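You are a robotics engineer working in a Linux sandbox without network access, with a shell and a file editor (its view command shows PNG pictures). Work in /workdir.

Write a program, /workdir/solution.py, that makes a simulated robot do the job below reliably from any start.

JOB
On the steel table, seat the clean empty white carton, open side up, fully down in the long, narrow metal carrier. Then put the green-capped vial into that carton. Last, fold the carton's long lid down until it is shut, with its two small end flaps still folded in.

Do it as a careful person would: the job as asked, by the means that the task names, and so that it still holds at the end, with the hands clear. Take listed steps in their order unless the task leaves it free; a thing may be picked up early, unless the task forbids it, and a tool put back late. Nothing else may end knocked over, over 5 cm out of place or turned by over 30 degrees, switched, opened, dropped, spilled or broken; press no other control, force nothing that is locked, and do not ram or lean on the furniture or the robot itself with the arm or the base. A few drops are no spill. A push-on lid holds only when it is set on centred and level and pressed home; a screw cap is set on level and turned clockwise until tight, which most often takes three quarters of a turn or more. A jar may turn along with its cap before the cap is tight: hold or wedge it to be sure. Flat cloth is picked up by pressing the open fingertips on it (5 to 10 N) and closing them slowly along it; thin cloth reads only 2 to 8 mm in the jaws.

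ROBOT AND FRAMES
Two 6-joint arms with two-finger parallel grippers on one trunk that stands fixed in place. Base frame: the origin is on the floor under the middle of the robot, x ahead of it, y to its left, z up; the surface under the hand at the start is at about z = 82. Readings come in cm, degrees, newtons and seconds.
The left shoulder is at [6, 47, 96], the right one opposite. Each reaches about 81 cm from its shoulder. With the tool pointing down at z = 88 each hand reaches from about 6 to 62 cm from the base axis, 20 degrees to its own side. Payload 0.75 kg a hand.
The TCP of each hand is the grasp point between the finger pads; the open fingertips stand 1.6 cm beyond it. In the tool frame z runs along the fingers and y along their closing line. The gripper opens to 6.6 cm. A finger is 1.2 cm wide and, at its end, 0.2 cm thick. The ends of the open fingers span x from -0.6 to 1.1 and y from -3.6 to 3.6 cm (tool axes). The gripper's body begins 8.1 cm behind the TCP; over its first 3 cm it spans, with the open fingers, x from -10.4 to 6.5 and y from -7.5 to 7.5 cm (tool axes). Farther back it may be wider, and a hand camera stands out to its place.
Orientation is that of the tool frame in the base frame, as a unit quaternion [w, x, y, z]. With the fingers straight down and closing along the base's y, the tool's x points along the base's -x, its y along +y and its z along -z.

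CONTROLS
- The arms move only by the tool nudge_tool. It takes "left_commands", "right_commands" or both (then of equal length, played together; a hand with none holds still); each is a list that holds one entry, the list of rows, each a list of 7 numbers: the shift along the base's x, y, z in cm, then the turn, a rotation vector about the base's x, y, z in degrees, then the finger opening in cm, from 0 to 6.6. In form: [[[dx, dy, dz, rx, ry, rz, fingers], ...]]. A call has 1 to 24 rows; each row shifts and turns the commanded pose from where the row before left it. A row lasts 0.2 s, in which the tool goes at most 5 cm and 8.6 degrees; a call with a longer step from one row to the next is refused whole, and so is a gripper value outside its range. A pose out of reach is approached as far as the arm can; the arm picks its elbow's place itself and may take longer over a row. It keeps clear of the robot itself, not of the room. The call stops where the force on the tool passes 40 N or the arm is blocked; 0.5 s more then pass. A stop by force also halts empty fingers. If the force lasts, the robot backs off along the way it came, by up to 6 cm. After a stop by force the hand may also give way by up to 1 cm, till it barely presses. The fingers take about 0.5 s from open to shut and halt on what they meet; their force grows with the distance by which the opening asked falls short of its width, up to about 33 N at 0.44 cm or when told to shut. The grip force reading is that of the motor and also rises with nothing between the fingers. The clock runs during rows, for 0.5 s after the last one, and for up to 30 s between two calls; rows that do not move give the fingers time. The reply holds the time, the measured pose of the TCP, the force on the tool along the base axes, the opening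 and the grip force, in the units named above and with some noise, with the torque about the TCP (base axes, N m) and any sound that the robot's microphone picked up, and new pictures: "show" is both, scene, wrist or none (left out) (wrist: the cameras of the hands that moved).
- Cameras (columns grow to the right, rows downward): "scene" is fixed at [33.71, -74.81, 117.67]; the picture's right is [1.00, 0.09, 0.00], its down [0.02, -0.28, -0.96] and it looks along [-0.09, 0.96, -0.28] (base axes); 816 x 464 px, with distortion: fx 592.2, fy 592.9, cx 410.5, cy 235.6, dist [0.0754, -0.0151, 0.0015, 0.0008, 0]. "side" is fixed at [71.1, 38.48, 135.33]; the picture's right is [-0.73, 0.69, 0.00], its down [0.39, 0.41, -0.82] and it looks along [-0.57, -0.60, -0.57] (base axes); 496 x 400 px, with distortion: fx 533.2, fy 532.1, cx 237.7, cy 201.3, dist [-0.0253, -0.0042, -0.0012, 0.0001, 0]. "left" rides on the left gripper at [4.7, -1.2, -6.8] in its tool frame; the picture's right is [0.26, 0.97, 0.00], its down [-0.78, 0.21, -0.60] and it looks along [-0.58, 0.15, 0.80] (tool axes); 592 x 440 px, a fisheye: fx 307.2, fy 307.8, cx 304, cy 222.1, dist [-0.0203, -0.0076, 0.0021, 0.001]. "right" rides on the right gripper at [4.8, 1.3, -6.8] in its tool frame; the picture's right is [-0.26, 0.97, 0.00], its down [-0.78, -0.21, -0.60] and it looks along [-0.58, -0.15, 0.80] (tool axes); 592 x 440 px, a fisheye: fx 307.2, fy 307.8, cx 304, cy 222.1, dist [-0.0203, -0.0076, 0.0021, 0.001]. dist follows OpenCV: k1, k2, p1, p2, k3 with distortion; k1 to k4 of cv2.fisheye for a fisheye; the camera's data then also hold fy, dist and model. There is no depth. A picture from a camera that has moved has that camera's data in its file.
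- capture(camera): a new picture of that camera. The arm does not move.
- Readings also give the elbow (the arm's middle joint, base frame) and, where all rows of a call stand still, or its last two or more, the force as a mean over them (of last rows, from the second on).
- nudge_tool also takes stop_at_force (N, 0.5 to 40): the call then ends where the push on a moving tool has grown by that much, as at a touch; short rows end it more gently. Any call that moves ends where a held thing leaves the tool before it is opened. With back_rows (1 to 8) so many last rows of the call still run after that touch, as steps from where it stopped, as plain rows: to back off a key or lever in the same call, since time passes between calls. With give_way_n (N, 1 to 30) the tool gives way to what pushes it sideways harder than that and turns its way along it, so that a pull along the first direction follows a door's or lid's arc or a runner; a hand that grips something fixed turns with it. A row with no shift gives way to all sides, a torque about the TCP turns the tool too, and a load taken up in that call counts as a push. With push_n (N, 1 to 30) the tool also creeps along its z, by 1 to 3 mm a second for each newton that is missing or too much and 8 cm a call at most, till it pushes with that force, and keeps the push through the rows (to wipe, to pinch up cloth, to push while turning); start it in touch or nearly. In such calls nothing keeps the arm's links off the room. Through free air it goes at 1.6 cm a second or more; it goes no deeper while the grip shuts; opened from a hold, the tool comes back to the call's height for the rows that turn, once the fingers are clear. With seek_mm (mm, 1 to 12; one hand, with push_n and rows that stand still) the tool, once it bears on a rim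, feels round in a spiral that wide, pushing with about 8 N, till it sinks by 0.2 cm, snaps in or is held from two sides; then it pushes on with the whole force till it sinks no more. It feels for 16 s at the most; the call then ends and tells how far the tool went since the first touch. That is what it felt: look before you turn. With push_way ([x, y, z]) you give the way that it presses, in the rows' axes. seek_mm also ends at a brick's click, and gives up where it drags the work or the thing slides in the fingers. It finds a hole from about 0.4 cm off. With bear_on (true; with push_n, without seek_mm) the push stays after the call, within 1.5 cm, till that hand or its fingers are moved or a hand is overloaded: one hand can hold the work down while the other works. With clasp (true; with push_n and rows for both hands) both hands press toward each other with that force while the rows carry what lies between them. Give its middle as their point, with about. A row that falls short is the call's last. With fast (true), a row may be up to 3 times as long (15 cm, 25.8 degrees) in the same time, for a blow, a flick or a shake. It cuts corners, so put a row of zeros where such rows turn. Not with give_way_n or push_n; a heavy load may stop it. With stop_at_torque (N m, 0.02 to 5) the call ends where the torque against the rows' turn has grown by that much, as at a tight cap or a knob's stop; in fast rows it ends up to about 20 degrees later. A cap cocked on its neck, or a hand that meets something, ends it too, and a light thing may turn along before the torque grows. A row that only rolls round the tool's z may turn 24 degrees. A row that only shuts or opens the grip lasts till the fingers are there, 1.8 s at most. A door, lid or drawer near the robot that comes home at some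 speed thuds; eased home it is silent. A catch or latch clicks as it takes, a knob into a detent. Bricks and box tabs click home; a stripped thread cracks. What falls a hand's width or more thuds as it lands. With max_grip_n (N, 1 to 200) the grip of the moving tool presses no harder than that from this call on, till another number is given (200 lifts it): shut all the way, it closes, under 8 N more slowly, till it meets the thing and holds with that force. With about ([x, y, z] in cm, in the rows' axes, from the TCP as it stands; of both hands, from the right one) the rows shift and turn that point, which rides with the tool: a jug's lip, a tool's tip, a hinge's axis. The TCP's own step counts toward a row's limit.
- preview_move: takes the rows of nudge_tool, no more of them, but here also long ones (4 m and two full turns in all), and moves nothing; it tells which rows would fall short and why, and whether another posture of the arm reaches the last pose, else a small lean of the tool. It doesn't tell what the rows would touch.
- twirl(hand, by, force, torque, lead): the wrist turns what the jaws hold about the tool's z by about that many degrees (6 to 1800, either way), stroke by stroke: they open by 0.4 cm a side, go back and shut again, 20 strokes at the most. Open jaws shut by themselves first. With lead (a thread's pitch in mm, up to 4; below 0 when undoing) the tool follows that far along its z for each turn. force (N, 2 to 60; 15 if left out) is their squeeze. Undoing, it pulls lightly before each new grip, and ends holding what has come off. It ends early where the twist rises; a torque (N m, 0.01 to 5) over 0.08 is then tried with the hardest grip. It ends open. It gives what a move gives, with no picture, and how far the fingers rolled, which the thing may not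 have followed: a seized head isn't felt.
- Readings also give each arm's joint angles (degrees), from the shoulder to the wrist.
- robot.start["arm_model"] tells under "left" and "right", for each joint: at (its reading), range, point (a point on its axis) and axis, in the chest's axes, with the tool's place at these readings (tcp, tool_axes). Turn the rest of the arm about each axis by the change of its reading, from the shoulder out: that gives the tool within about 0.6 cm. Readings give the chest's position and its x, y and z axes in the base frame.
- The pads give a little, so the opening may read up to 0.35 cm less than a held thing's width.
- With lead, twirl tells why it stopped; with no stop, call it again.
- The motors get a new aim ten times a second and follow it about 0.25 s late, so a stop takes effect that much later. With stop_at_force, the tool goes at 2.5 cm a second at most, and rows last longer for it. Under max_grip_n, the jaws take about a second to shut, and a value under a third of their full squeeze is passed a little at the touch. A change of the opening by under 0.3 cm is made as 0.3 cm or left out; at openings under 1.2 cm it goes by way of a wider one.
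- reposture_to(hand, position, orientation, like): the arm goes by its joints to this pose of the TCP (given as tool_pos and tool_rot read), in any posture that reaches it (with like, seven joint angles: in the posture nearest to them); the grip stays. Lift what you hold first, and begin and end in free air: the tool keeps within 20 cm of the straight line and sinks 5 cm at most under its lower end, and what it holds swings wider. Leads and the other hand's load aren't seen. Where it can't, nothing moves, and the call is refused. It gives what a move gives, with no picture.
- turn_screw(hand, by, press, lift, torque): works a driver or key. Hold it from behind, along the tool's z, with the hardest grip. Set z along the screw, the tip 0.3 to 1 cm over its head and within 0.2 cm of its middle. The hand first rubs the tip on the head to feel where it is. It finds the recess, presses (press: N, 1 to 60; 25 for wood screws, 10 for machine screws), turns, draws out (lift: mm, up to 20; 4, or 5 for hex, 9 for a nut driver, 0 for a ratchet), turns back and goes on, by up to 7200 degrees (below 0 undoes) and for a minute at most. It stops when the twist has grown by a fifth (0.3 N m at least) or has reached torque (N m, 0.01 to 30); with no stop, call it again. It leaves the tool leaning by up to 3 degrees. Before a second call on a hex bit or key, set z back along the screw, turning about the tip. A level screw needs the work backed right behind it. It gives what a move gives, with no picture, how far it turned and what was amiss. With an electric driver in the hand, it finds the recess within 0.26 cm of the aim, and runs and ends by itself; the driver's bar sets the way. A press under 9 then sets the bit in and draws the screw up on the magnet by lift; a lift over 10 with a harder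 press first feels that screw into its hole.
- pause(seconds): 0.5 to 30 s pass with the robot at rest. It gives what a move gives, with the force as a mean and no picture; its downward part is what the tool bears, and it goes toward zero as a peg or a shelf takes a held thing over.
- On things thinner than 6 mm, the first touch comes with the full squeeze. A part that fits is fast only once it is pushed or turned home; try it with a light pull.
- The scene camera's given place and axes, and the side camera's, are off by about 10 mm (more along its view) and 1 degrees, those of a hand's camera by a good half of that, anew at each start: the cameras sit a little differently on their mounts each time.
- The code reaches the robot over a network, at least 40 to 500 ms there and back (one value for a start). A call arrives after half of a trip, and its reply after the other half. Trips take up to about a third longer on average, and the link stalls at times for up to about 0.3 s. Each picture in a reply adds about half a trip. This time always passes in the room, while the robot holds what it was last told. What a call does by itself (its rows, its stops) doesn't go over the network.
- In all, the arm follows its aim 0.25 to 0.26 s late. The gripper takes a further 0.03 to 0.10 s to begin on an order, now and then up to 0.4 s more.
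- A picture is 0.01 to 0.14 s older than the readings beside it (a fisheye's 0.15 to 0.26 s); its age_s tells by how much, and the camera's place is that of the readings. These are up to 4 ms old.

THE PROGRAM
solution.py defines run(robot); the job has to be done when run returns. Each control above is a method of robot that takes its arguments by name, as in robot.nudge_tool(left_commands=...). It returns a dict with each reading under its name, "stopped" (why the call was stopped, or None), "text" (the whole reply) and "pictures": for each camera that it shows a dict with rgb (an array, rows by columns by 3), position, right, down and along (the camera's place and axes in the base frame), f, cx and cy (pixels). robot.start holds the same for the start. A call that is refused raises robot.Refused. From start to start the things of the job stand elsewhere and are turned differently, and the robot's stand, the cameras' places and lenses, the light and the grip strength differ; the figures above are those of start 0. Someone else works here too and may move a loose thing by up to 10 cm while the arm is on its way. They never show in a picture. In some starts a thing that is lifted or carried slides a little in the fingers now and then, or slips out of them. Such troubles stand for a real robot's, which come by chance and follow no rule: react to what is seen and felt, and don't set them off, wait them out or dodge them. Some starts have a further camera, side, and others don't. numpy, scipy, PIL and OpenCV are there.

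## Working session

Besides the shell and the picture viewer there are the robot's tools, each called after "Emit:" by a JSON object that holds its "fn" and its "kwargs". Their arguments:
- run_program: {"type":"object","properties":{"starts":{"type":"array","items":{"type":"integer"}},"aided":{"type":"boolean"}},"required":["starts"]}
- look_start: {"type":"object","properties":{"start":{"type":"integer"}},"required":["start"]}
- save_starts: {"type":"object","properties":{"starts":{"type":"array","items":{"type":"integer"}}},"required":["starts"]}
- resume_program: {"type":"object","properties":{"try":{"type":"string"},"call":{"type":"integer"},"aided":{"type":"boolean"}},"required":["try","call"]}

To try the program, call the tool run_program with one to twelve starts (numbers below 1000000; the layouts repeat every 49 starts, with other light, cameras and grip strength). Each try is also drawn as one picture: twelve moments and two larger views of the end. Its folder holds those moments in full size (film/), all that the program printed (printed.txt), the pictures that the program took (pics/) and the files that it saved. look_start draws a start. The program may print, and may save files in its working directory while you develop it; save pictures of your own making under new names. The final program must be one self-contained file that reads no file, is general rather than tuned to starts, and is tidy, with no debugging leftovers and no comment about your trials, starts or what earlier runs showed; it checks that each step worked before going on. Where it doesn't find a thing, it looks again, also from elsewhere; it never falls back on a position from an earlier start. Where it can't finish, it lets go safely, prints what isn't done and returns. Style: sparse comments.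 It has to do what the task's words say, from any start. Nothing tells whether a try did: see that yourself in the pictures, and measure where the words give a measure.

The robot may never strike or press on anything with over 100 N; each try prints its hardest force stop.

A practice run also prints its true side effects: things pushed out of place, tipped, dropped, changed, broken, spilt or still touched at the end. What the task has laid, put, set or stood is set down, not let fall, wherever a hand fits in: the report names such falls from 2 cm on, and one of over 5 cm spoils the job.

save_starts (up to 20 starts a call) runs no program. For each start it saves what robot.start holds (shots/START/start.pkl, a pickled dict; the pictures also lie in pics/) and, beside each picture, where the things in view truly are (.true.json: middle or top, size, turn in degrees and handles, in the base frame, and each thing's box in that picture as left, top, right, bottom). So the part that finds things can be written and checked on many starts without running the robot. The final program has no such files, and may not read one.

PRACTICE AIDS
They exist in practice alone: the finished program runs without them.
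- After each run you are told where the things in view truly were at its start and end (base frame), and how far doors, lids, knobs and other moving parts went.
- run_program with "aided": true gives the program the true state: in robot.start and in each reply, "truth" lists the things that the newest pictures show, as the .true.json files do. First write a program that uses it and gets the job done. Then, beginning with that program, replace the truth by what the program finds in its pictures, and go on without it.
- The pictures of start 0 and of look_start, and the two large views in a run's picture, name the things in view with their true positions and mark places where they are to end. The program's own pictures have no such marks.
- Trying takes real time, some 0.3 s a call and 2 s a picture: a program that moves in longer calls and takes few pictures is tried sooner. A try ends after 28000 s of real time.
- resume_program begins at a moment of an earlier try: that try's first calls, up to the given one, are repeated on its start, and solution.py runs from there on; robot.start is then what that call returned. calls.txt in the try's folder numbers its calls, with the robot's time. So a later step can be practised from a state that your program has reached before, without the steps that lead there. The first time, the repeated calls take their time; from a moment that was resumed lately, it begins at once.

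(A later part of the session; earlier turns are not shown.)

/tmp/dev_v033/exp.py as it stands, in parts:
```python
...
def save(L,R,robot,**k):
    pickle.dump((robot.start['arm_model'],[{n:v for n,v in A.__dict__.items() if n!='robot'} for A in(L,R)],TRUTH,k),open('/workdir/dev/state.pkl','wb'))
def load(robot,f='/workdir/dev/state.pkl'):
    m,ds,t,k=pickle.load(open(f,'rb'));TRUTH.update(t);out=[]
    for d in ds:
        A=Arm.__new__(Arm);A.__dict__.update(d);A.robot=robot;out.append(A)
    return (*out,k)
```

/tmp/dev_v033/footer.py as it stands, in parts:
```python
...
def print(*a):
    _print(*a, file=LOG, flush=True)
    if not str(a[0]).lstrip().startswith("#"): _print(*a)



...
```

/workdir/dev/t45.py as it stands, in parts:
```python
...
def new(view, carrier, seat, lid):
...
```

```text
truly, at the end (base frame, cm): empty carton middle [44.6, -16.8, 84.4], turned -8.0 degrees; green-capped vial middle [44.7, -16.8, 84.3], turned -145.0 degrees; empty carton top [44.6, -16.8, 82.6], turned -8.0 degrees; carton lid middle [44.6, -16.8, 86.6], turned to -0.0 degrees (shut 0.0, open 165.0); front dust flap middle [49.5, 46.1, 87.3], turned to 112.0 degrees (shut 0.0, open 150.0); front dust flap middle [44.0, -21.3, 86.5], turned to -0.0 degrees (shut 0.0, open 150.0); sample box lid middle [54.7, 35.0, 86.8], turned to -0.0 degrees (shut 0.0, open 115.0); carton lid middle [55.9, 43.2, 87.7], turned to 125.0 degrees (shut 0.0, open 165.0); flip-off cap middle [44.7, -16.8, 86.2], turned -145.0 degrees; carton carrier middle [44.7, -17.0, 83.8], turned -8.0 degrees; lidded sample box middle [54.9, 35.0, 84.3], turned -94.0 degrees; oil-stained carton middle [55.9, 46.2, 84.0], turned -90.0 degrees; vial rack middle [55.9, -37.5, 82.9], turned -90.0 degrees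; rear dust flap middle [45.3, -12.4, 86.5], turned to -0.0 degrees (shut 0.0, open 150.0); reject tray middle [55.9, -48.5, 84.2], turned -93.0 degrees; front dust flap middle [48.5, 12.0, 87.3], turned to 112.0 degrees (shut 0.0, open 150.0)
truly, parts that move: carton lid turns from 0 (shut) to 165 (open) degrees: 130.3 at the start, 130.3 to 130.3 on the way, 130.3 at the end; rear dust flap turns from 0 (shut) to 150 (open) degrees: -0 at the start, -0 to -0 on the way, -0 at the end; front dust flap turns from 0 (shut) to 150 (open) degrees: -0 at the start, -0 to -0 on the way, -0 at the end; front dust flap turns from 0 (shut) to 150 (open) degrees: 112 at the start, 112 to 112 on the way, 112 at the end; carton lid turns from 0 (shut) to 165 (open) degrees: 125 at the start, 125 to 125 on the way, 125 at the end; front dust flap turns from 0 (shut) to 150 (open) degrees: 112 at the start, 112 to 112 on the way, 112 at the end; sample box lid turns from 0 (shut) to 115 (open) degrees: -0 at the start, -0 to -0 on the way, -0 at the end; carton lid turns from 0 (shut) to 165 (open) degrees: 125 at the start, 125 to 125 on the way, 125 at the end
The carton is seated, holds the vial and is shut.

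start 854098: the program ran to its end; ended at 227 s after 169 calls; force stops 0; side effects: none; picture: runs/043_start854098/film.png
truly, at the start (base frame, cm): empty carton middle [53.5, 16.4, 84.0], turned -89.0 degrees; carton carrier top [37.4, 8.8, 82.4], turned -141.0 degrees; green-capped vial middle [33.1, -13.8, 83.7], turned -90.0 degrees; empty carton top [53.5, 16.4, 82.2], turned -89.0 degrees; carton lid middle [53.6, 13.3, 87.6], turned to 130.3 degrees (shut 0.0, open 165.0); flip-off cap middle [33.1, -13.8, 85.6], turned -90.0 degrees; front dust flap middle [48.7, 22.0, 87.3], turned to 112.0 degrees (shut 0.0, open 150.0); front dust flap middle [49.0, 16.3, 86.1], turned to -0.0 degrees (shut 0.0, open 150.0); carton carrier middle [37.4, 8.8, 83.8], turned -141.0 degrees; packed vial middle [50.7, 23.0, 84.1], turned 153.0 degrees; packed vial middle [50.9, 21.3, 84.1], turned -75.0 degrees; carton lid middle [55.3, 19.5, 87.7], turned to 125.0 degrees (shut 0.0, open 165.0); packed vial middle [52.8, 23.2, 84.1], turned 81.0 degrees; packed vial middle [53.0, 21.5, 84.1], turned -37.0 degrees; packed vial middle [55.0, 23.3, 84.1], turned 39.0 degrees; packed vial middle [55.1, 21.6, 84.1], turned 126.0 degrees
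truly, at the end (base frame, cm): empty carton middle [37.6, 9.0, 84.4], turned -140.0 degrees; carton carrier top [37.4, 8.8, 82.4], turned -140.0 degrees; green-capped vial middle [38.1, 9.3, 84.3], turned -169.0 degrees; empty carton top [37.6, 9.0, 82.6], turned -140.0 degrees; carton lid middle [37.6, 9.0, 86.6], turned to -0.0 degrees (shut 0.0, open 165.0); front dust flap middle [48.7, 22.0, 87.3], turned to 112.0 degrees (shut 0.0, open 150.0); front dust flap middle [34.7, 12.5, 86.5], turned to -0.0 degrees (shut 0.0, open 150.0); sample box lid middle [54.9, 45.0, 86.8], turned to -0.0 degrees (shut 0.0, open 115.0); start button middle [55.7, -50.5, 88.2], slid to -0.0 (shut 0.0, open 0.4); front dust flap middle [49.7, 56.1, 87.3], turned to 112.0 degrees (shut 0.0, open 150.0); packed vial middle [50.7, 23.0, 84.1], turned 153.0 degrees; reject tray middle [56.1, -38.5, 84.2], turned -93.0 degrees; packed vial middle [50.9, 21.3, 84.1], turned -75.0 degrees; capless vial middle [57.1, -39.8, 84.1], turned -40.0 degrees; flip-off cap middle [38.1, 9.3, 86.2], turned -169.0 degrees; lidded sample box middle [55.1, 45.0, 84.3], turned -94.0 degrees
truly, parts that move: carton lid turns from 0 (shut) to 165 (open) degrees: 130.3 at the start, 130.3 to 130.3 on the way, 130.3 at the end; front dust flap turns from 0 (shut) to 150 (open) degrees: 112 at the start, 112 to 112 on the way, 112 at the end; front dust flap turns from 0 (shut) to 150 (open) degrees: -0 at the start, -0 to -0 on the way, -0 at the end; carton lid turns from 0 (shut) to 165 (open) degrees: 125 at the start, 125 to 125 on the way, 125 at the end; carton lid turns from 0 (shut) to 165 (open) degrees: 130.3 at the start, -0 to 131.1 on the way, -0 at the end; sample box lid turns from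 0 (shut) to 115 (open) degrees: -0 at the start, -0 to -0 on the way, -0 at the end; front dust flap turns from 0 (shut) to 150 (open) degrees: 112 at the start, 112 to 112 on the way, 112 at the end; tool drawer slides from 0 (shut) to 300 (open) mm: 0 at the start, 0 to 0 on the way, 0 at the end
The carton is seated, holds the vial and is shut.

start 709424: the program ran to its end; ended at 211 s after 144 calls; force stops 0; side effects: none; picture: runs/043_start709424/film.png
truly, at the start (base frame, cm): empty carton middle [50.2, 14.9, 84.0], turned 16.0 degrees; carton carrier top [39.7, -4.3, 82.4], turned 167.0 degrees; green-capped vial middle [39.4, -18.8, 83.7], turned -90.0 degrees; empty carton top [50.2, 14.9, 82.2], turned 16.0 degrees; carton lid middle [53.2, 15.8, 87.6], turned to 130.3 degrees (shut 0.0, open 165.0); flip-off cap middle [39.4, -18.8, 85.6], turned -90.0 degrees; carton carrier middle [39.7, -4.3, 83.8], turned 167.0 degrees; rear dust flap middle [49.0, 19.2, 86.1], turned to -0.0 degrees (shut 0.0, open 150.0); front dust flap middle [55.0, 17.0, 87.3], turned to 112.0 degrees (shut 0.0, open 150.0); front dust flap middle [51.5, 10.6, 86.1], turned to -0.0 degrees (shut 0.0, open 150.0); packed vial middle [57.0, 18.0, 84.1], turned 153.0 degrees; sample box lid middle [61.2, 40.0, 86.8], turned to -0.0 degrees (shut 0.0, open 115.0); packed vial middle [57.2, 16.3, 84.1], turned -75.0 degrees; packed vial middle [59.1, 18.2, 84.1], turned 81.0 degrees; carton lid middle [61.6, 14.5, 87.7], turned to 125.0 degrees (shut 0.0, open 165.0); front dust flap middle [56.0, 51.1, 87.3], turned to 112.0 degrees (shut 0.0, open 150.0)
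truly, at the end (base frame, cm): empty carton middle [39.8, -4.1, 84.4], turned -11.0 degrees; carton carrier top [39.8, -4.0, 82.4], turned 168.0 degrees; green-capped vial middle [39.8, -4.0, 84.3], turned -129.0 degrees; empty carton top [39.8, -4.1, 82.6], turned -11.0 degrees; carton lid middle [39.8, -4.1, 86.6], turned to -0.0 degrees (shut 0.0, open 165.0); start button middle [50.7, -55.5, 88.2], slid to -0.0 (shut 0.0, open 0.4); front dust flap middle [56.0, 51.1, 87.3], turned to 112.0 degrees (shut 0.0, open 150.0); front dust flap middle [39.0, -8.5, 86.5], turned to -0.0 degrees (shut 0.0, open 150.0); stop button middle [50.7, -62.4, 88.2], slid to -0.0 (shut 0.0, open 0.4); sample box lid middle [61.2, 40.0, 86.8], turned to -0.0 degrees (shut 0.0, open 115.0); front dust flap middle [55.0, 17.0, 87.3], turned to 112.0 degrees (shut 0.0, open 150.0); power switch middle [58.7, -55.5, 88.8], turned to 90.0 degrees (shut 0.0, open 90.0); carton lid middle [62.4, 48.2, 87.7], turned to 125.0 degrees (shut 0.0, open 165.0); lidded sample box middle [61.4, 40.0, 84.3], turned -94.0 degrees; flip-off cap middle [39.8, -4.0, 86.2], turned -129.0 degrees; kitchen scale tare button middle [37.4, 74.5, 87.9], slid to -0.0 (shut 0.0, open 0.2)
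truly, parts that move: carton lid turns from 0 (shut) to 165 (open) degrees: 130.3 at the start, 130.3 to 130.3 on the way, 130.3 at the end; rear dust flap turns from 0 (shut) to 150 (open) degrees: -0 at the start, -0 to -0 on the way, -0 at the end; front dust flap turns from 0 (shut) to 150 (open) degrees: 112 at the start, 112 to 112 on the way, 112 at the end; front dust flap turns from 0 (shut) to 150 (open) degrees: -0 at the start, -0 to -0 on the way, -0 at the end; sample box lid turns from 0 (shut) to 115 (open) degrees: -0 at the start, -0 to -0 on the way, -0 at the end; carton lid turns from 0 (shut) to 165 (open) degrees: 125 at the start, 125 to 125 on the way, 125 at the end; front dust flap turns from 0 (shut) to 150 (open) degrees: 112 at the start, 112 to 112 on the way, 112 at the end; carton lid turns from 0 (shut) to 165 (open) degrees: 130.3 at the start, 130.3 to 130.6 on the way, 130.6 at the end
The carton is seated, holds the vial and is shut.

start 272753: the program ran to its end; ended at 238 s after 152 calls; force stops 0; side effects: none; picture: runs/043_start272753/film.png
truly, at the start (base frame, cm): empty carton middle [44.2, 23.7, 84.0], turned -13.0 degrees; carton carrier top [57.3, 3.9, 82.4], turned 82.0 degrees; green-capped vial middle [37.3, -13.8, 83.7], turned -90.0 degrees; empty carton top [44.2, 23.7, 82.2], turned -13.0 degrees; carton lid middle [47.2, 23.0, 87.6], turned to 130.3 degrees (shut 0.0, open 165.0); flip-off cap middle [37.3, -13.8, 85.6], turned -90.0 degrees; rear dust flap middle [45.2, 28.1, 86.1], turned to -0.0 degrees (shut 0.0, open 150.0); front dust flap middle [43.3, 19.3, 86.1], turned to -0.0 degrees (shut 0.0, open 150.0); front dust flap middle [52.9, 22.0, 87.3], turned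 to 112.0 degrees (shut 0.0, open 150.0); sample box lid middle [59.1, 45.0, 86.8], turned to -0.0 degrees (shut 0.0, open 115.0); front dust flap middle [53.9, 56.1, 87.3], turned to 112.0 degrees (shut 0.0, open 150.0); packed vial middle [54.9, 23.0, 84.1], turned 153.0 degrees; packed vial middle [55.1, 21.3, 84.1], turned -75.0 degrees; packed vial middle [57.0, 23.2, 84.1], turned 81.0 degrees; lidded sample box middle [59.3, 45.0, 84.3], turned -94.0 degrees; packed vial middle [57.2, 21.5, 84.1], turned -37.0 degrees
truly, at the end (base frame, cm): empty carton middle [57.5, 3.7, 84.4], turned -99.0 degrees; carton carrier top [57.3, 3.8, 82.4], turned 82.0 degrees; empty carton top [57.5, 3.7, 82.6], turned -99.0 degrees; carton lid middle [57.5, 3.7, 86.6], turned to -0.0 degrees (shut 0.0, open 165.0); start button middle [50.7, -50.5, 88.2], slid to -0.0 (shut 0.0, open 0.4); stop button middle [50.7, -57.4, 88.2], slid to -0.0 (shut 0.0, open 0.4); front dust flap middle [52.9, 22.0, 87.3], turned to 112.0 degrees (shut 0.0, open 150.0); front dust flap middle [53.9, 56.1, 87.3], turned to 112.0 degrees (shut 0.0, open 150.0); power switch middle [58.7, -50.5, 88.8], turned to 90.0 degrees (shut 0.0, open 90.0); sample box lid middle [59.1, 45.0, 86.8], turned to -0.0 degrees (shut 0.0, open 115.0); packed vial middle [54.9, 23.0, 84.1], turned 153.0 degrees; lane feed button middle [50.7, -64.2, 88.2], slid to -0.0 (shut 0.0, open 0.4); packed vial middle [55.1, 21.3, 84.1], turned -75.0 degrees; lidded sample box middle [59.3, 45.0, 84.3], turned -94.0 degrees; reject tray middle [60.3, -38.5, 84.2], turned -93.0 degrees; packed vial middle [57.0, 23.2, 84.1], turned 81.0 degrees
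truly, parts that move: carton lid turns from 0 (shut) to 165 (open) degrees: 130.3 at the start, -0 to 130.5 on the way, -0 at the end; rear dust flap turns from 0 (shut) to 150 (open) degrees: -0 at the start, -0 to -0 on the way, -0 at the end; front dust flap turns from 0 (shut) to 150 (open) degrees: -0 at the start, -0 to -0 on the way, -0 at the end; front dust flap turns from 0 (shut) to 150 (open) degrees: 112 at the start, 112 to 112 on the way, 112 at the end; sample box lid turns from 0 (shut) to 115 (open) degrees: -0 at the start, -0 to -0 on the way, -0 at the end; front dust flap turns from 0 (shut) to 150 (open) degrees: 112 at the start, 112 to 112 on the way, 112 at the end; tool drawer slides from 0 (shut) to 300 (open) mm: 0 at the start, 0 to 0 on the way, 0 at the end; carton drawer slides from 0 (shut) to 300 (open) mm: 0 at the start, 0 to 0 on the way, 0 at the end
The carton is seated, holds the vial and is shut.

start 207720: the program ran to its end; ended at 249 s after 145 calls; force stops 0; side effects: none; picture: runs/043_start207720/film.png
truly, at the start (base frame, cm): empty carton middle [26.5, 13.9, 84.0], turned -29.0 degrees; carton carrier top [38.3, 3.4, 82.4], turned -95.0 degrees; green-capped vial middle [30.0, -18.8, 83.7], turned -90.0 degrees; empty carton top [26.5, 13.9, 82.2], turned -29.0 degrees; carton lid middle [29.2, 12.4, 87.6], turned to 130.3 degrees (shut 0.0, open 165.0); front dust flap middle [24.3, 9.9, 86.1], turned to -0.0 degrees (shut 0.0, open 150.0); flip-off cap middle [30.0, -18.8, 85.6], turned -90.0 degrees; carton carrier middle [38.3, 3.4, 83.8], turned -95.0 degrees; rear dust flap middle [28.8, 17.8, 86.1], turned to -0.0 degrees (shut 0.0, open 150.0); front dust flap middle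 [45.6, 17.0, 87.3], turned to 112.0 degrees (shut 0.0, open 150.0); packed vial middle [47.6, 18.0, 84.1], turned 153.0 degrees; carton lid middle [52.2, 14.5, 87.7], turned to 125.0 degrees (shut 0.0, open 165.0); packed vial middle [47.8, 16.3, 84.1], turned -75.0 degrees; packed vial middle [49.7, 18.2, 84.1], turned 81.0 degrees; packed vial middle [49.9, 16.5, 84.1], turned -37.0 degrees; packed vial middle [51.9, 18.3, 84.1], turned 39.0 degrees
truly, at the end (base frame, cm): empty carton middle [38.4, 3.4, 84.4], turned 85.0 degrees; carton carrier top [38.2, 3.4, 82.4], turned -95.0 degrees; green-capped vial middle [38.4, 3.1, 84.3], turned -48.0 degrees; empty carton top [38.4, 3.4, 82.6], turned 85.0 degrees; carton lid middle [38.4, 3.4, 86.6], turned to -0.0 degrees (shut 0.0, open 165.0); sample box lid middle [51.8, 40.0, 86.8], turned to -0.0 degrees (shut 0.0, open 115.0); carton lid middle [53.0, 48.2, 87.7], turned to 125.0 degrees (shut 0.0, open 165.0); lidded sample box middle [52.0, 40.0, 84.3], turned -94.0 degrees; front dust flap middle [45.6, 17.0, 87.3], turned to 112.0 degrees (shut 0.0, open 150.0); start button middle [50.7, -55.5, 88.2], slid to -0.0 (shut 0.0, open 0.4); reject tray middle [53.0, -43.5, 84.2], turned -93.0 degrees; vial rack middle [53.0, -32.5, 82.9], turned -90.0 degrees; capless vial middle [54.0, -44.8, 84.1], turned -40.0 degrees; packed vial middle [47.6, 18.0, 84.1], turned 153.0 degrees; capless vial middle [56.0, -41.8, 84.1], turned -90.0 degrees; oil-stained carton middle [53.0, 51.2, 84.0], turned -90.0 degrees
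truly, parts that move: carton lid turns from 0 (shut) to 165 (open) degrees: 130.3 at the start, 130.3 to 130.3 on the way, 130.3 at the end; front dust flap turns from 0 (shut) to 150 (open) degrees: -0 at the start, -0 to -0 on the way, -0 at the end; rear dust flap turns from 0 (shut) to 150 (open) degrees: -0 at the start, -0 to -0 on the way, -0 at the end; front dust flap turns from 0 (shut) to 150 (open) degrees: 112 at the start, 112 to 112 on the way, 112 at the end; carton lid turns from 0 (shut) to 165 (open) degrees: 125 at the start, 125 to 125 on the way, 125 at the end; sample box lid turns from 0 (shut) to 115 (open) degrees: -0 at the start, -0 to -0 on the way, -0 at the end; carton lid turns from 0 (shut) to 165 (open) degrees: 125 at the start, 125 to 125 on the way, 125 at the end; start button slides from 0 (shut) to 4 (open) mm: -0 at the start, -0 to -0 on the way, -0 at the end
The carton is seated, holds the vial and is shut.

start 133607: the program ran to its end; ended at 203 s after 151 calls; force stops 0; side effects: none; picture: runs/043_start133607/film.png
truly, at the start (base frame, cm): empty carton middle [43.8, 19.8, 84.0], turned -75.0 degrees; carton carrier top [44.8, -4.1, 82.4], turned 97.0 degrees; green-capped vial middle [38.0, -18.8, 83.7], turned -90.0 degrees; empty carton top [43.8, 19.8, 82.2], turned -75.0 degrees; carton lid middle [44.6, 16.8, 87.6], turned to 130.3 degrees (shut 0.0, open 165.0); front dust flap middle [39.5, 18.6, 86.1], turned to -0.0 degrees (shut 0.0, open 150.0); rear dust flap middle [48.2, 20.9, 86.1], turned to -0.0 degrees (shut 0.0, open 150.0); flip-off cap middle [38.0, -18.8, 85.6], turned -90.0 degrees; carton carrier middle [44.8, -4.1, 83.8], turned 97.0 degrees; front dust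 flap middle [53.6, 17.0, 87.3], turned to 112.0 degrees (shut 0.0, open 150.0); packed vial middle [55.6, 18.0, 84.1], turned 153.0 degrees; packed vial middle [55.8, 16.3, 84.1], turned -75.0 degrees; packed vial middle [57.7, 18.2, 84.1], turned 81.0 degrees; carton lid middle [60.2, 14.5, 87.7], turned to 125.0 degrees (shut 0.0, open 165.0); packed vial middle [57.9, 16.5, 84.1], turned -37.0 degrees; sample box lid middle [59.8, 40.0, 86.8], turned to -0.0 degrees (shut 0.0, open 115.0)
truly, at the end (base frame, cm): empty carton middle [44.8, -4.1, 84.4], turned -83.0 degrees; carton carrier top [44.6, -4.2, 82.4], turned 97.0 degrees; green-capped vial middle [44.7, -4.3, 84.3], turned -29.0 degrees; empty carton top [44.8, -4.1, 82.6], turned -83.0 degrees; carton lid middle [44.8, -4.1, 86.6], turned to -0.0 degrees (shut 0.0, open 165.0); start button middle [50.7, -55.5, 88.2], slid to -0.0 (shut 0.0, open 0.4); front dust flap middle [54.6, 51.1, 87.3], turned to 112.0 degrees (shut 0.0, open 150.0); sample box lid middle [59.8, 40.0, 86.8], turned to -0.0 degrees (shut 0.0, open 115.0); front dust flap middle [53.6, 17.0, 87.3], turned to 112.0 degrees (shut 0.0, open 150.0); power switch middle [58.7, -55.5, 88.8], turned to 90.0 degrees (shut 0.0, open 90.0); carton lid middle [61.0, 48.2, 87.7], turned to 125.0 degrees (shut 0.0, open 165.0); lidded sample box middle [60.0, 40.0, 84.3], turned -94.0 degrees; reject tray middle [61.0, -43.5, 84.2], turned -93.0 degrees; vial rack middle [61.0, -32.5, 82.9], turned -90.0 degrees; packed vial middle [55.6, 18.0, 84.1], turned 153.0 degrees; front dust flap middle [40.3, -4.7, 86.5], turned to -0.0 degrees (shut 0.0, open 150.0)
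truly, parts that move: carton lid turns from 0 (shut) to 165 (open) degrees: 130.3 at the start, 130.3 to 130.3 on the way, 130.3 at the end; front dust flap turns from 0 (shut) to 150 (open) degrees: -0 at the start, -0 to -0 on the way, -0 at the end; rear dust flap turns from 0 (shut) to 150 (open) degrees: -0 at the start, -0 to -0 on the way, -0 at the end; front dust flap turns from 0 (shut) to 150 (open) degrees: 112 at the start, 112 to 112 on the way, 112 at the end; carton lid turns from 0 (shut) to 165 (open) degrees: 125 at the start, 125 to 125 on the way, 125 at the end; sample box lid turns from 0 (shut) to 115 (open) degrees: -0 at the start, -0 to -0 on the way, -0 at the end; front dust flap turns from 0 (shut) to 150 (open) degrees: 112 at the start, 112 to 112 on the way, 112 at the end; tool drawer slides from 0 (shut) to 300 (open) mm: 0 at the start, 0 to 0 on the way, 0 at the end
The carton is seated, holds the vial and is shut.

start 517954: the program ran to its end; ended at 207 s after 140 calls; force stops 0; side effects: none; picture: runs/043_start517954/film.png
truly, at the start (base frame, cm): empty carton middle [39.0, 1.6, 84.0], turned 78.0 degrees; carton carrier top [30.6, -10.4, 82.4], turned 69.0 degrees; green-capped vial middle [31.1, -18.8, 83.7], turned -90.0 degrees; empty carton top [39.0, 1.6, 82.2], turned 78.0 degrees; carton lid middle [39.6, 4.6, 87.6], turned to 130.3 degrees (shut 0.0, open 165.0); rear dust flap middle [34.6, 2.6, 86.1], turned to -0.0 degrees (shut 0.0, open 150.0); front dust flap middle [46.7, 17.0, 87.3], turned to 112.0 degrees (shut 0.0, open 150.0); front dust flap middle [43.4, 0.7, 86.1], turned to -0.0 degrees (shut 0.0, open 150.0); flip-off cap middle [31.1, -18.8, 85.6], turned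 -90.0 degrees; carton lid middle [53.3, 14.5, 87.7], turned to 125.0 degrees (shut 0.0, open 165.0); packed vial middle [48.9, 16.3, 84.1], turned -75.0 degrees; packed vial middle [48.7, 18.0, 84.1], turned 153.0 degrees; packed vial middle [51.0, 16.5, 84.1], turned -37.0 degrees; carton carrier middle [30.6, -10.4, 83.8], turned 69.0 degrees; packed vial middle [50.8, 18.2, 84.1], turned 81.0 degrees; packed vial middle [53.1, 16.6, 84.1], turned 126.0 degrees
truly, at the end (base frame, cm): empty carton middle [30.5, -10.2, 84.4], turned 68.0 degrees; carton carrier top [30.3, -10.2, 82.4], turned 68.0 degrees; green-capped vial middle [30.4, -10.2, 84.3], turned -68.0 degrees; empty carton top [30.5, -10.2, 82.6], turned 68.0 degrees; carton lid middle [30.5, -10.2, 86.6], turned to -0.0 degrees (shut 0.0, open 165.0); front dust flap middle [47.7, 51.1, 87.3], turned to 112.0 degrees (shut 0.0, open 150.0); sample box lid middle [52.9, 40.0, 86.8], turned to -0.0 degrees (shut 0.0, open 115.0); start button middle [50.7, -55.5, 88.2], slid to -0.0 (shut 0.0, open 0.4); carton lid middle [54.1, 48.2, 87.7], turned to 125.0 degrees (shut 0.0, open 165.0); front dust flap middle [34.7, -11.8, 86.5], turned to -0.0 degrees (shut 0.0, open 150.0); lidded sample box middle [53.1, 40.0, 84.3], turned -94.0 degrees; front dust flap middle [46.7, 17.0, 87.3], turned to 112.0 degrees (shut 0.0, open 150.0); flip-off cap middle [30.4, -10.2, 86.2], turned -68.0 degrees; reject tray middle [54.0, -43.5, 84.2], turned -93.0 degrees; capless vial middle [55.0, -44.8, 84.1], turned -40.0 degrees; vial rack middle [54.1, -32.5, 82.9], turned -90.0 degrees
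truly, parts that move: carton lid turns from 0 (shut) to 165 (open) degrees: 130.3 at the start, 130.3 to 130.3 on the way, 130.3 at the end; rear dust flap turns from 0 (shut) to 150 (open) degrees: -0 at the start, -0 to -0 on the way, -0 at the end; front dust flap turns from 0 (shut) to 150 (open) degrees: 112 at the start, 112 to 112 on the way, 112 at the end; front dust flap turns from 0 (shut) to 150 (open) degrees: -0 at the start, -0 to -0 on the way, -0 at the end; carton lid turns from 0 (shut) to 165 (open) degrees: 125 at the start, 125 to 125 on the way, 125 at the end; front dust flap turns from 0 (shut) to 150 (open) degrees: 112 at the start, 112 to 112 on the way, 112 at the end; sample box lid turns from 0 (shut) to 115 (open) degrees: -0 at the start, -0 to -0 on the way, -0 at the end; carton lid turns from 0 (shut) to 165 (open) degrees: 125 at the start, 125 to 125 on the way, 125 at the end
The carton is seated, holds the vial and is shut.

start 85315: the program ran to its end; ended at 201 s after 146 calls; force stops 0; side effects: none; picture: runs/043_start85315/film.png
truly, at the start (base frame, cm): empty carton middle [46.7, 18.4, 84.0], turned -63.0 degrees; carton carrier top [40.5, -1.4, 82.4], turned -145.0 degrees; green-capped vial middle [39.9, -18.8, 83.7], turned -90.0 degrees; empty carton top [46.7, 18.4, 82.2], turned -63.0 degrees; carton lid middle [48.1, 15.6, 87.6], turned to 130.3 degrees (shut 0.0, open 165.0); front dust flap middle [42.7, 16.3, 86.1], turned to -0.0 degrees (shut 0.0, open 150.0); flip-off cap middle [39.9, -18.8, 85.6], turned -90.0 degrees; carton carrier middle [40.5, -1.4, 83.8], turned -145.0 degrees; rear dust flap middle [50.7, 20.4, 86.1], turned to -0.0 degrees (shut 0.0, open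 150.0); front dust flap middle [55.5, 17.0, 87.3], turned to 112.0 degrees (shut 0.0, open 150.0); packed vial middle [57.5, 18.0, 84.1], turned 153.0 degrees; packed vial middle [57.7, 16.3, 84.1], turned -75.0 degrees; packed vial middle [59.6, 18.2, 84.1], turned 81.0 degrees; carton lid middle [62.1, 14.5, 87.7], turned to 125.0 degrees (shut 0.0, open 165.0); packed vial middle [59.8, 16.5, 84.1], turned -37.0 degrees; sample box lid middle [61.7, 40.0, 86.8], turned to -0.0 degrees (shut 0.0, open 115.0)
truly, at the end (base frame, cm): empty carton middle [40.5, -1.5, 84.4], turned -145.0 degrees; carton carrier top [40.5, -1.4, 82.4], turned -145.0 degrees; green-capped vial middle [40.4, -1.8, 84.3], turned -99.0 degrees; empty carton top [40.5, -1.5, 82.6], turned -145.0 degrees; carton lid middle [40.5, -1.5, 86.6], turned to 0.6 degrees (shut 0.0, open 165.0); start button middle [50.7, -55.5, 88.2], slid to -0.0 (shut 0.0, open 0.4); front dust flap middle [54.0, 51.5, 87.3], turned to 112.1 degrees (shut 0.0, open 150.0); stop button middle [50.7, -62.4, 88.2], slid to -0.0 (shut 0.0, open 0.4); carton lid middle [60.3, 48.4, 87.7], turned to 125.7 degrees (shut 0.0, open 165.0); sample box lid middle [61.7, 40.0, 86.8], turned to -0.0 degrees (shut 0.0, open 115.0); carton drawer middle [33.7, 26.4, 70.0], slid to 0.0 (shut 0.0, open 30.0); power switch middle [58.7, -55.5, 88.8], turned to 90.0 degrees (shut 0.0, open 90.0); front dust flap middle [55.5, 17.0, 87.3], turned to 112.0 degrees (shut 0.0, open 150.0); rear dust flap middle [43.1, -5.2, 86.5], turned to -0.0 degrees (shut 0.0, open 150.0); lidded sample box middle [61.9, 40.0, 84.3], turned -94.0 degrees; kitchen scale tare button middle [37.4, 74.5, 87.9], slid to -0.0 (shut 0.0, open 0.2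)
truly, parts that move: carton lid turns from 0 (shut) to 165 (open) degrees: 130.3 at the start, 130.3 to 130.3 on the way, 130.3 at the end; front dust flap turns from 0 (shut) to 150 (open) degrees: -0 at the start, -0 to -0 on the way, -0 at the end; rear dust flap turns from 0 (shut) to 150 (open) degrees: -0 at the start, -0 to -0 on the way, -0 at the end; front dust flap turns from 0 (shut) to 150 (open) degrees: 112 at the start, 112 to 112 on the way, 112 at the end; carton lid turns from 0 (shut) to 165 (open) degrees: 125 at the start, 125 to 125 on the way, 125 at the end; sample box lid turns from 0 (shut) to 115 (open) degrees: -0 at the start, -0 to -0 on the way, -0 at the end; carton lid turns from 0 (shut) to 165 (open) degrees: 130.3 at the start, 130.3 to 130.5 on the way, 130.5 at the end; front dust flap turns from 0 (shut) to 150 (open) degrees: 112.1 at the start, 112.1 to 112.1 on the way, 112.1 at the end
The carton is seated, holds the vial and is shut.

start 954516: the program ran to its end; ended at 262 s after 162 calls; force stops 0; side effects: none; picture: runs/043_start954516/film.png
truly, at the start (base frame, cm): empty carton middle [42.2, 9.8, 84.0], turned 61.0 degrees; carton carrier top [38.8, -8.3, 82.4], turned 73.0 degrees; green-capped vial middle [33.8, -18.8, 83.7], turned -90.0 degrees; empty carton top [42.2, 9.8, 82.2], turned 61.0 degrees; carton lid middle [43.7, 12.5, 87.6], turned to 130.3 degrees (shut 0.0, open 165.0); rear dust flap middle [38.3, 12.0, 86.1], turned to -0.0 degrees (shut 0.0, open 150.0); front dust flap middle [46.2, 7.7, 86.1], turned to -0.0 degrees (shut 0.0, open 150.0); front dust flap middle [49.4, 17.0, 87.3], turned to 112.0 degrees (shut 0.0, open 150.0); flip-off cap middle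 [33.8, -18.8, 85.6], turned -90.0 degrees; packed vial middle [51.6, 16.3, 84.1], turned -75.0 degrees; packed vial middle [51.4, 18.0, 84.1], turned 153.0 degrees; carton carrier middle [38.8, -8.3, 83.8], turned 73.0 degrees; carton lid middle [56.0, 14.5, 87.7], turned to 125.0 degrees (shut 0.0, open 165.0); packed vial middle [53.5, 18.2, 84.1], turned 81.0 degrees; packed vial middle [53.7, 16.5, 84.1], turned -37.0 degrees; packed vial middle [55.7, 18.3, 84.1], turned 39.0 degrees
truly, at the end (base frame, cm): empty carton middle [38.8, -8.2, 84.4], turned -107.0 degrees; carton carrier top [38.7, -8.2, 82.4], turned 73.0 degrees; green-capped vial middle [38.9, -8.3, 84.3], turned -77.0 degrees; empty carton top [38.8, -8.2, 82.6], turned -107.0 degrees; carton lid middle [38.8, -8.2, 86.6], turned to -0.0 degrees (shut 0.0, open 165.0); front dust flap middle [50.4, 51.1, 87.3], turned to 112.0 degrees (shut 0.0, open 150.0); sample box lid middle [55.6, 40.0, 86.8], turned to -0.0 degrees (shut 0.0, open 115.0); front dust flap middle [49.4, 17.0, 87.3], turned to 112.0 degrees (shut 0.0, open 150.0); carton lid middle [56.8, 48.2, 87.7], turned to 125.0 degrees (shut 0.0, open 165.0); lidded sample box middle [55.8, 40.0, 84.3], turned -94.0 degrees; reject tray middle [56.8, -43.5, 84.2], turned -93.0 degrees; start button middle [55.7, -55.5, 88.2], slid to -0.0 (shut 0.0, open 0.4); front dust flap middle [34.4, -7.0, 86.5], turned to -0.0 degrees (shut 0.0, open 150.0); packed vial middle [51.4, 18.0, 84.1], turned 153.0 degrees; vial rack middle [56.8, -32.5, 82.9], turned -90.0 degrees; flip-off cap middle [38.9, -8.3, 86.2], turned -77.0 degrees
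truly, parts that move: carton lid turns from 0 (shut) to 165 (open) degrees: 130.3 at the start, 130.3 to 130.9 on the way, 130.9 at the end; rear dust flap turns from 0 (shut) to 150 (open) degrees: -0 at the start, -0 to -0 on the way, -0 at the end; front dust flap turns from 0 (shut) to 150 (open) degrees: -0 at the start, -0 to -0 on the way, -0 at the end; front dust flap turns from 0 (shut) to 150 (open) degrees: 112 at the start, 112 to 112 on the way, 112 at the end; carton lid turns from 0 (shut) to 165 (open) degrees: 125 at the start, 125 to 125 on the way, 125 at the end; front dust flap turns from 0 (shut) to 150 (open) degrees: 112 at the start, 112 to 112 on the way, 112 at the end; sample box lid turns from 0 (shut) to 115 (open) degrees: -0 at the start, -0 to -0 on the way, -0 at the end; carton lid turns from 0 (shut) to 165 (open) degrees: 125 at the start, 125 to 125 on the way, 125 at the end
The carton is seated, holds the vial and is shut.
```

```bash
cd /workdir && echo $((85315%49)) $((156010%49)); ls -d runs/*/ | python3 -c "
import sys
for l in sys.stdin:
    l=l.strip()
    try: n=int(l.rstrip('/').split('start')[1])
    except: continue
    if n%49==6: print(l)"; ls shots | python3 -c "
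import sys,json,glob
for l in sys.stdin:
    n=int(l)
    if n%49==6:
        for p in glob.glob(f'shots/{n}/pics/*.true.json'):
            d=json.load(open(p)); d=d if isinstance(d,list) else d.get('things',d)
            print(n,p,[(t['name'],t.get('centre'),t.get('now')) for t in d if t.get('centre') and t['centre'][1]>44])
"; grep seated runs/041_start673242/log.txt | sed -e 's/ \+/ /g' | cut -c1-200; ls runs/043_start272753/pics | grep png | tail -8 | tr '\n' ' '; ls runs/043_start156010/pics | grep png | tail -8 | tr '\n' ' ';  ls runs/043_start739343/pics | grep png | tail -8 | tr '\n' ' '
```

```text
6 43
runs/019_start6/
runs/035_start93351/
runs/043_start85315/
6 shots/6/pics/000_side.true.json []
6 shots/6/pics/000_scene.true.json []
6 shots/6/pics/000_right.true.json []
6 shots/6/pics/000_left.true.json []
#67 seated [60.7 3.1 82.1] y32 t0.6 rel=[-0.31 -0.05 0.09] s=[0.82 0.85 0.37 0.56] lid=130 || C[60.1 2.6 82.4] y-148 t0 rel[-0.22 0.02 0.35] 0 K[60.3 2.7] V[ 42.1 -18.8 83.7] t0 lid131.1
#106 seated [60.2 2.7 82.1] y31 t0.7 rel=[-0.23 -0.04 0.6 ] s=[0.78 0.85 0.37 0.8 ] lid=130 || C[60.1 2.6 82.4] y-148 t0 rel[-0.22 0.02 0.35] 0 K[60.3 2.7] V[43. -6.8 83.7] t0 lid131.1
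#135 seated [60.4 2.9 81.9] y31 t0.1 rel=[-0.3 -0.07 0.51] s=[0.77 0.84 0.48 0.84] lid=130 || C[60.1 2.6 82.4] y-148 t0 rel[-0.22 0.02 0.35] 0 K[60.3 2.7] V[59. 4. 84.3] t0 lid131.1
#138 seated [60.4 2.9 82. ] y31 t0.0 rel=[-0.26 -0.07 0.62] s=[0.76 0.84 0.45 0.96] lid=130 || C[60.1 2.6 82.4] y-148 t0 rel[-0.22 0.02 0.35] 0 K[60.3 2.7] V[59. 4. 84.3] t0 lid131.1
#168 seated [60.5 2.9 82.1] y32 t0.6 rel=[-0.1 0.1 -1.81] s=[0.82 0.85 0.31 0.37] lid=0 || C[60.2 2.8 82.4] y-149 t0 rel[-0.03 0.14 0.35] -1 K[60.3 2.7] V[59.1 4.3 84.3] t0 lid-0.0
The carton is seated, holds the vial and is shut.
109_left.png 112_left.png 124_left.png 137_left.png 142_left.png 146_left.png 149_left.png 176_left.png 120_right.png 124_right.png 133_right.png 146_right.png 152_right.png 155_right.png 158_right.png 180_right.png 135_left.png 139_left.png 149_left.png 162_left.png 165_left.png 168_left.png 172_left.png 199_left.png 
```

View /workdir/runs/043_start85315/film.png

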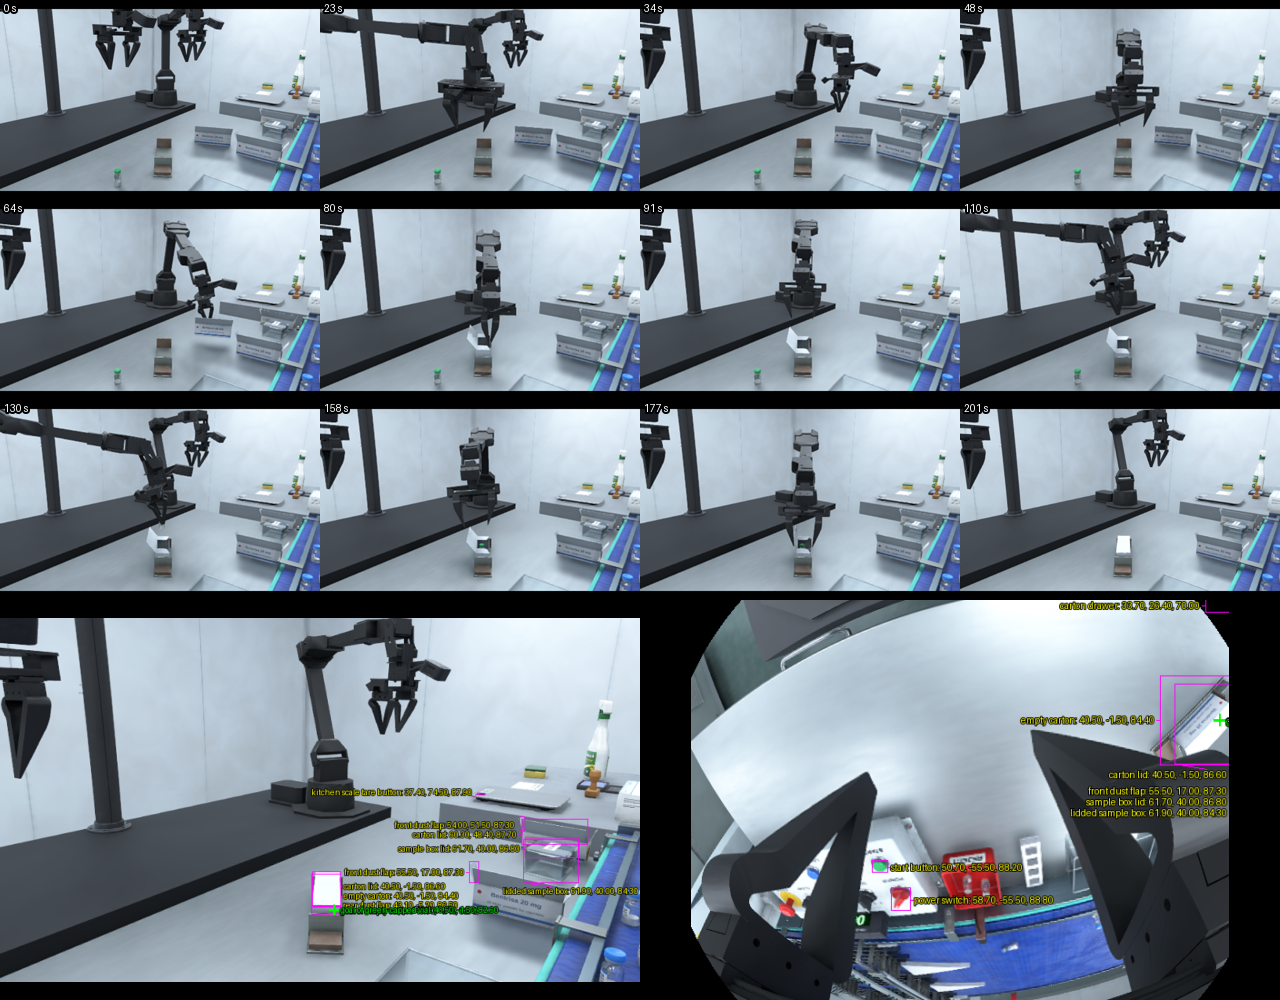

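```bash
cd /workdir; cmp solution.py /tmp/final_v043.py && echo same; ls runs/043_start272753/pics | tail -40
```

```text
same
030_side.json
030_side.png
034_left.json
034_left.png
041_left.json
041_left.png
045_left.json
045_left.png
053_left.json
053_left.png
057_scene.json
057_scene.png
058_side.json
058_side.png
061_left.json
061_left.png
071_left.json
071_left.png
082_left.json
082_left.png
092_right.json
092_right.png
102_left.json
102_left.png
109_left.json
109_left.png
112_left.json
112_left.png
124_left.json
124_left.png
137_left.json
137_left.png
142_left.json
142_left.png
146_left.json
146_left.png
149_left.json
149_left.png
176_left.json
176_left.png
```

```bash
cd /workdir; python -c "
from PIL import Image
ims=[Image.open(f'runs/043_start272753/pics/{n}_left.png').convert('RGB') for n in (137,142,146,176)]
w,h=ims[0].size
o=Image.new('RGB',(2*w,2*h))
for i,m in enumerate(ims): o.paste(m,((i%2)*w,(i//2)*h))
o.save('/tmp/chk272753.png')
"; ls runs/043_start156010/pics | tail -16; cat runs/043_start272753/printed.txt
```

```text
120_right.json
120_right.png
124_right.json
124_right.png
133_right.json
133_right.png
146_right.json
146_right.png
152_right.json
152_right.png
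155_right.json
155_right.png
158_right.json
158_right.png
180_right.json
180_right.png
The carton is seated, holds the vial and is shut.
```

View /tmp/chk272753.png

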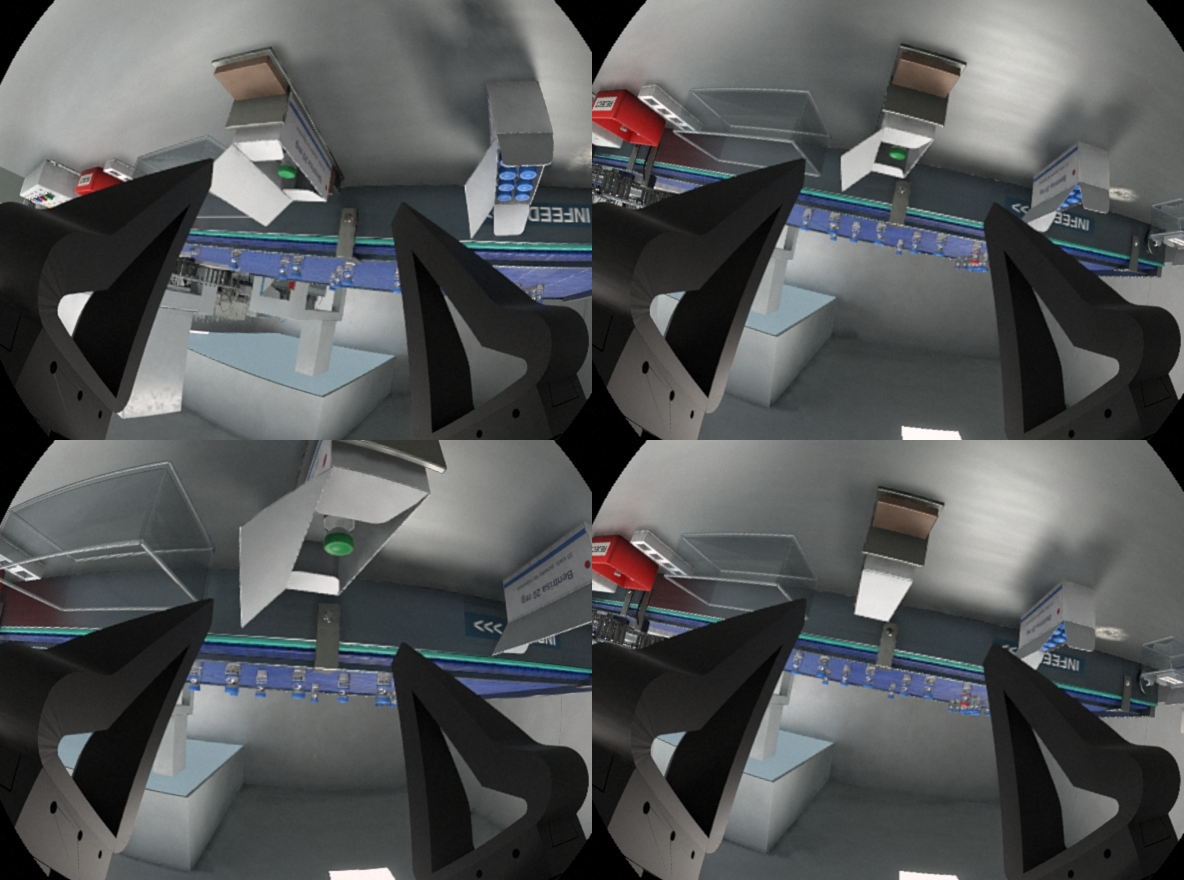

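```bash
cd /workdir; python -c "
from PIL import Image
ims=[Image.open(f'runs/043_start156010/pics/{n}_right.png').convert('RGB') for n in (146,155,158,180)]
w,h=ims[0].size
o=Image.new('RGB',(2*w,2*h))
for i,m in enumerate(ims): o.paste(m,((i%2)*w,(i//2)*h))
o.save('/tmp/chk156010.png')
"; cat runs/043_start156010/printed.txt; ls runs/043_start156010
```

```text
The carton is seated, holds the vial and is shut.
calls.txt
film
film.png
pics
printed.txt
solution.py
```

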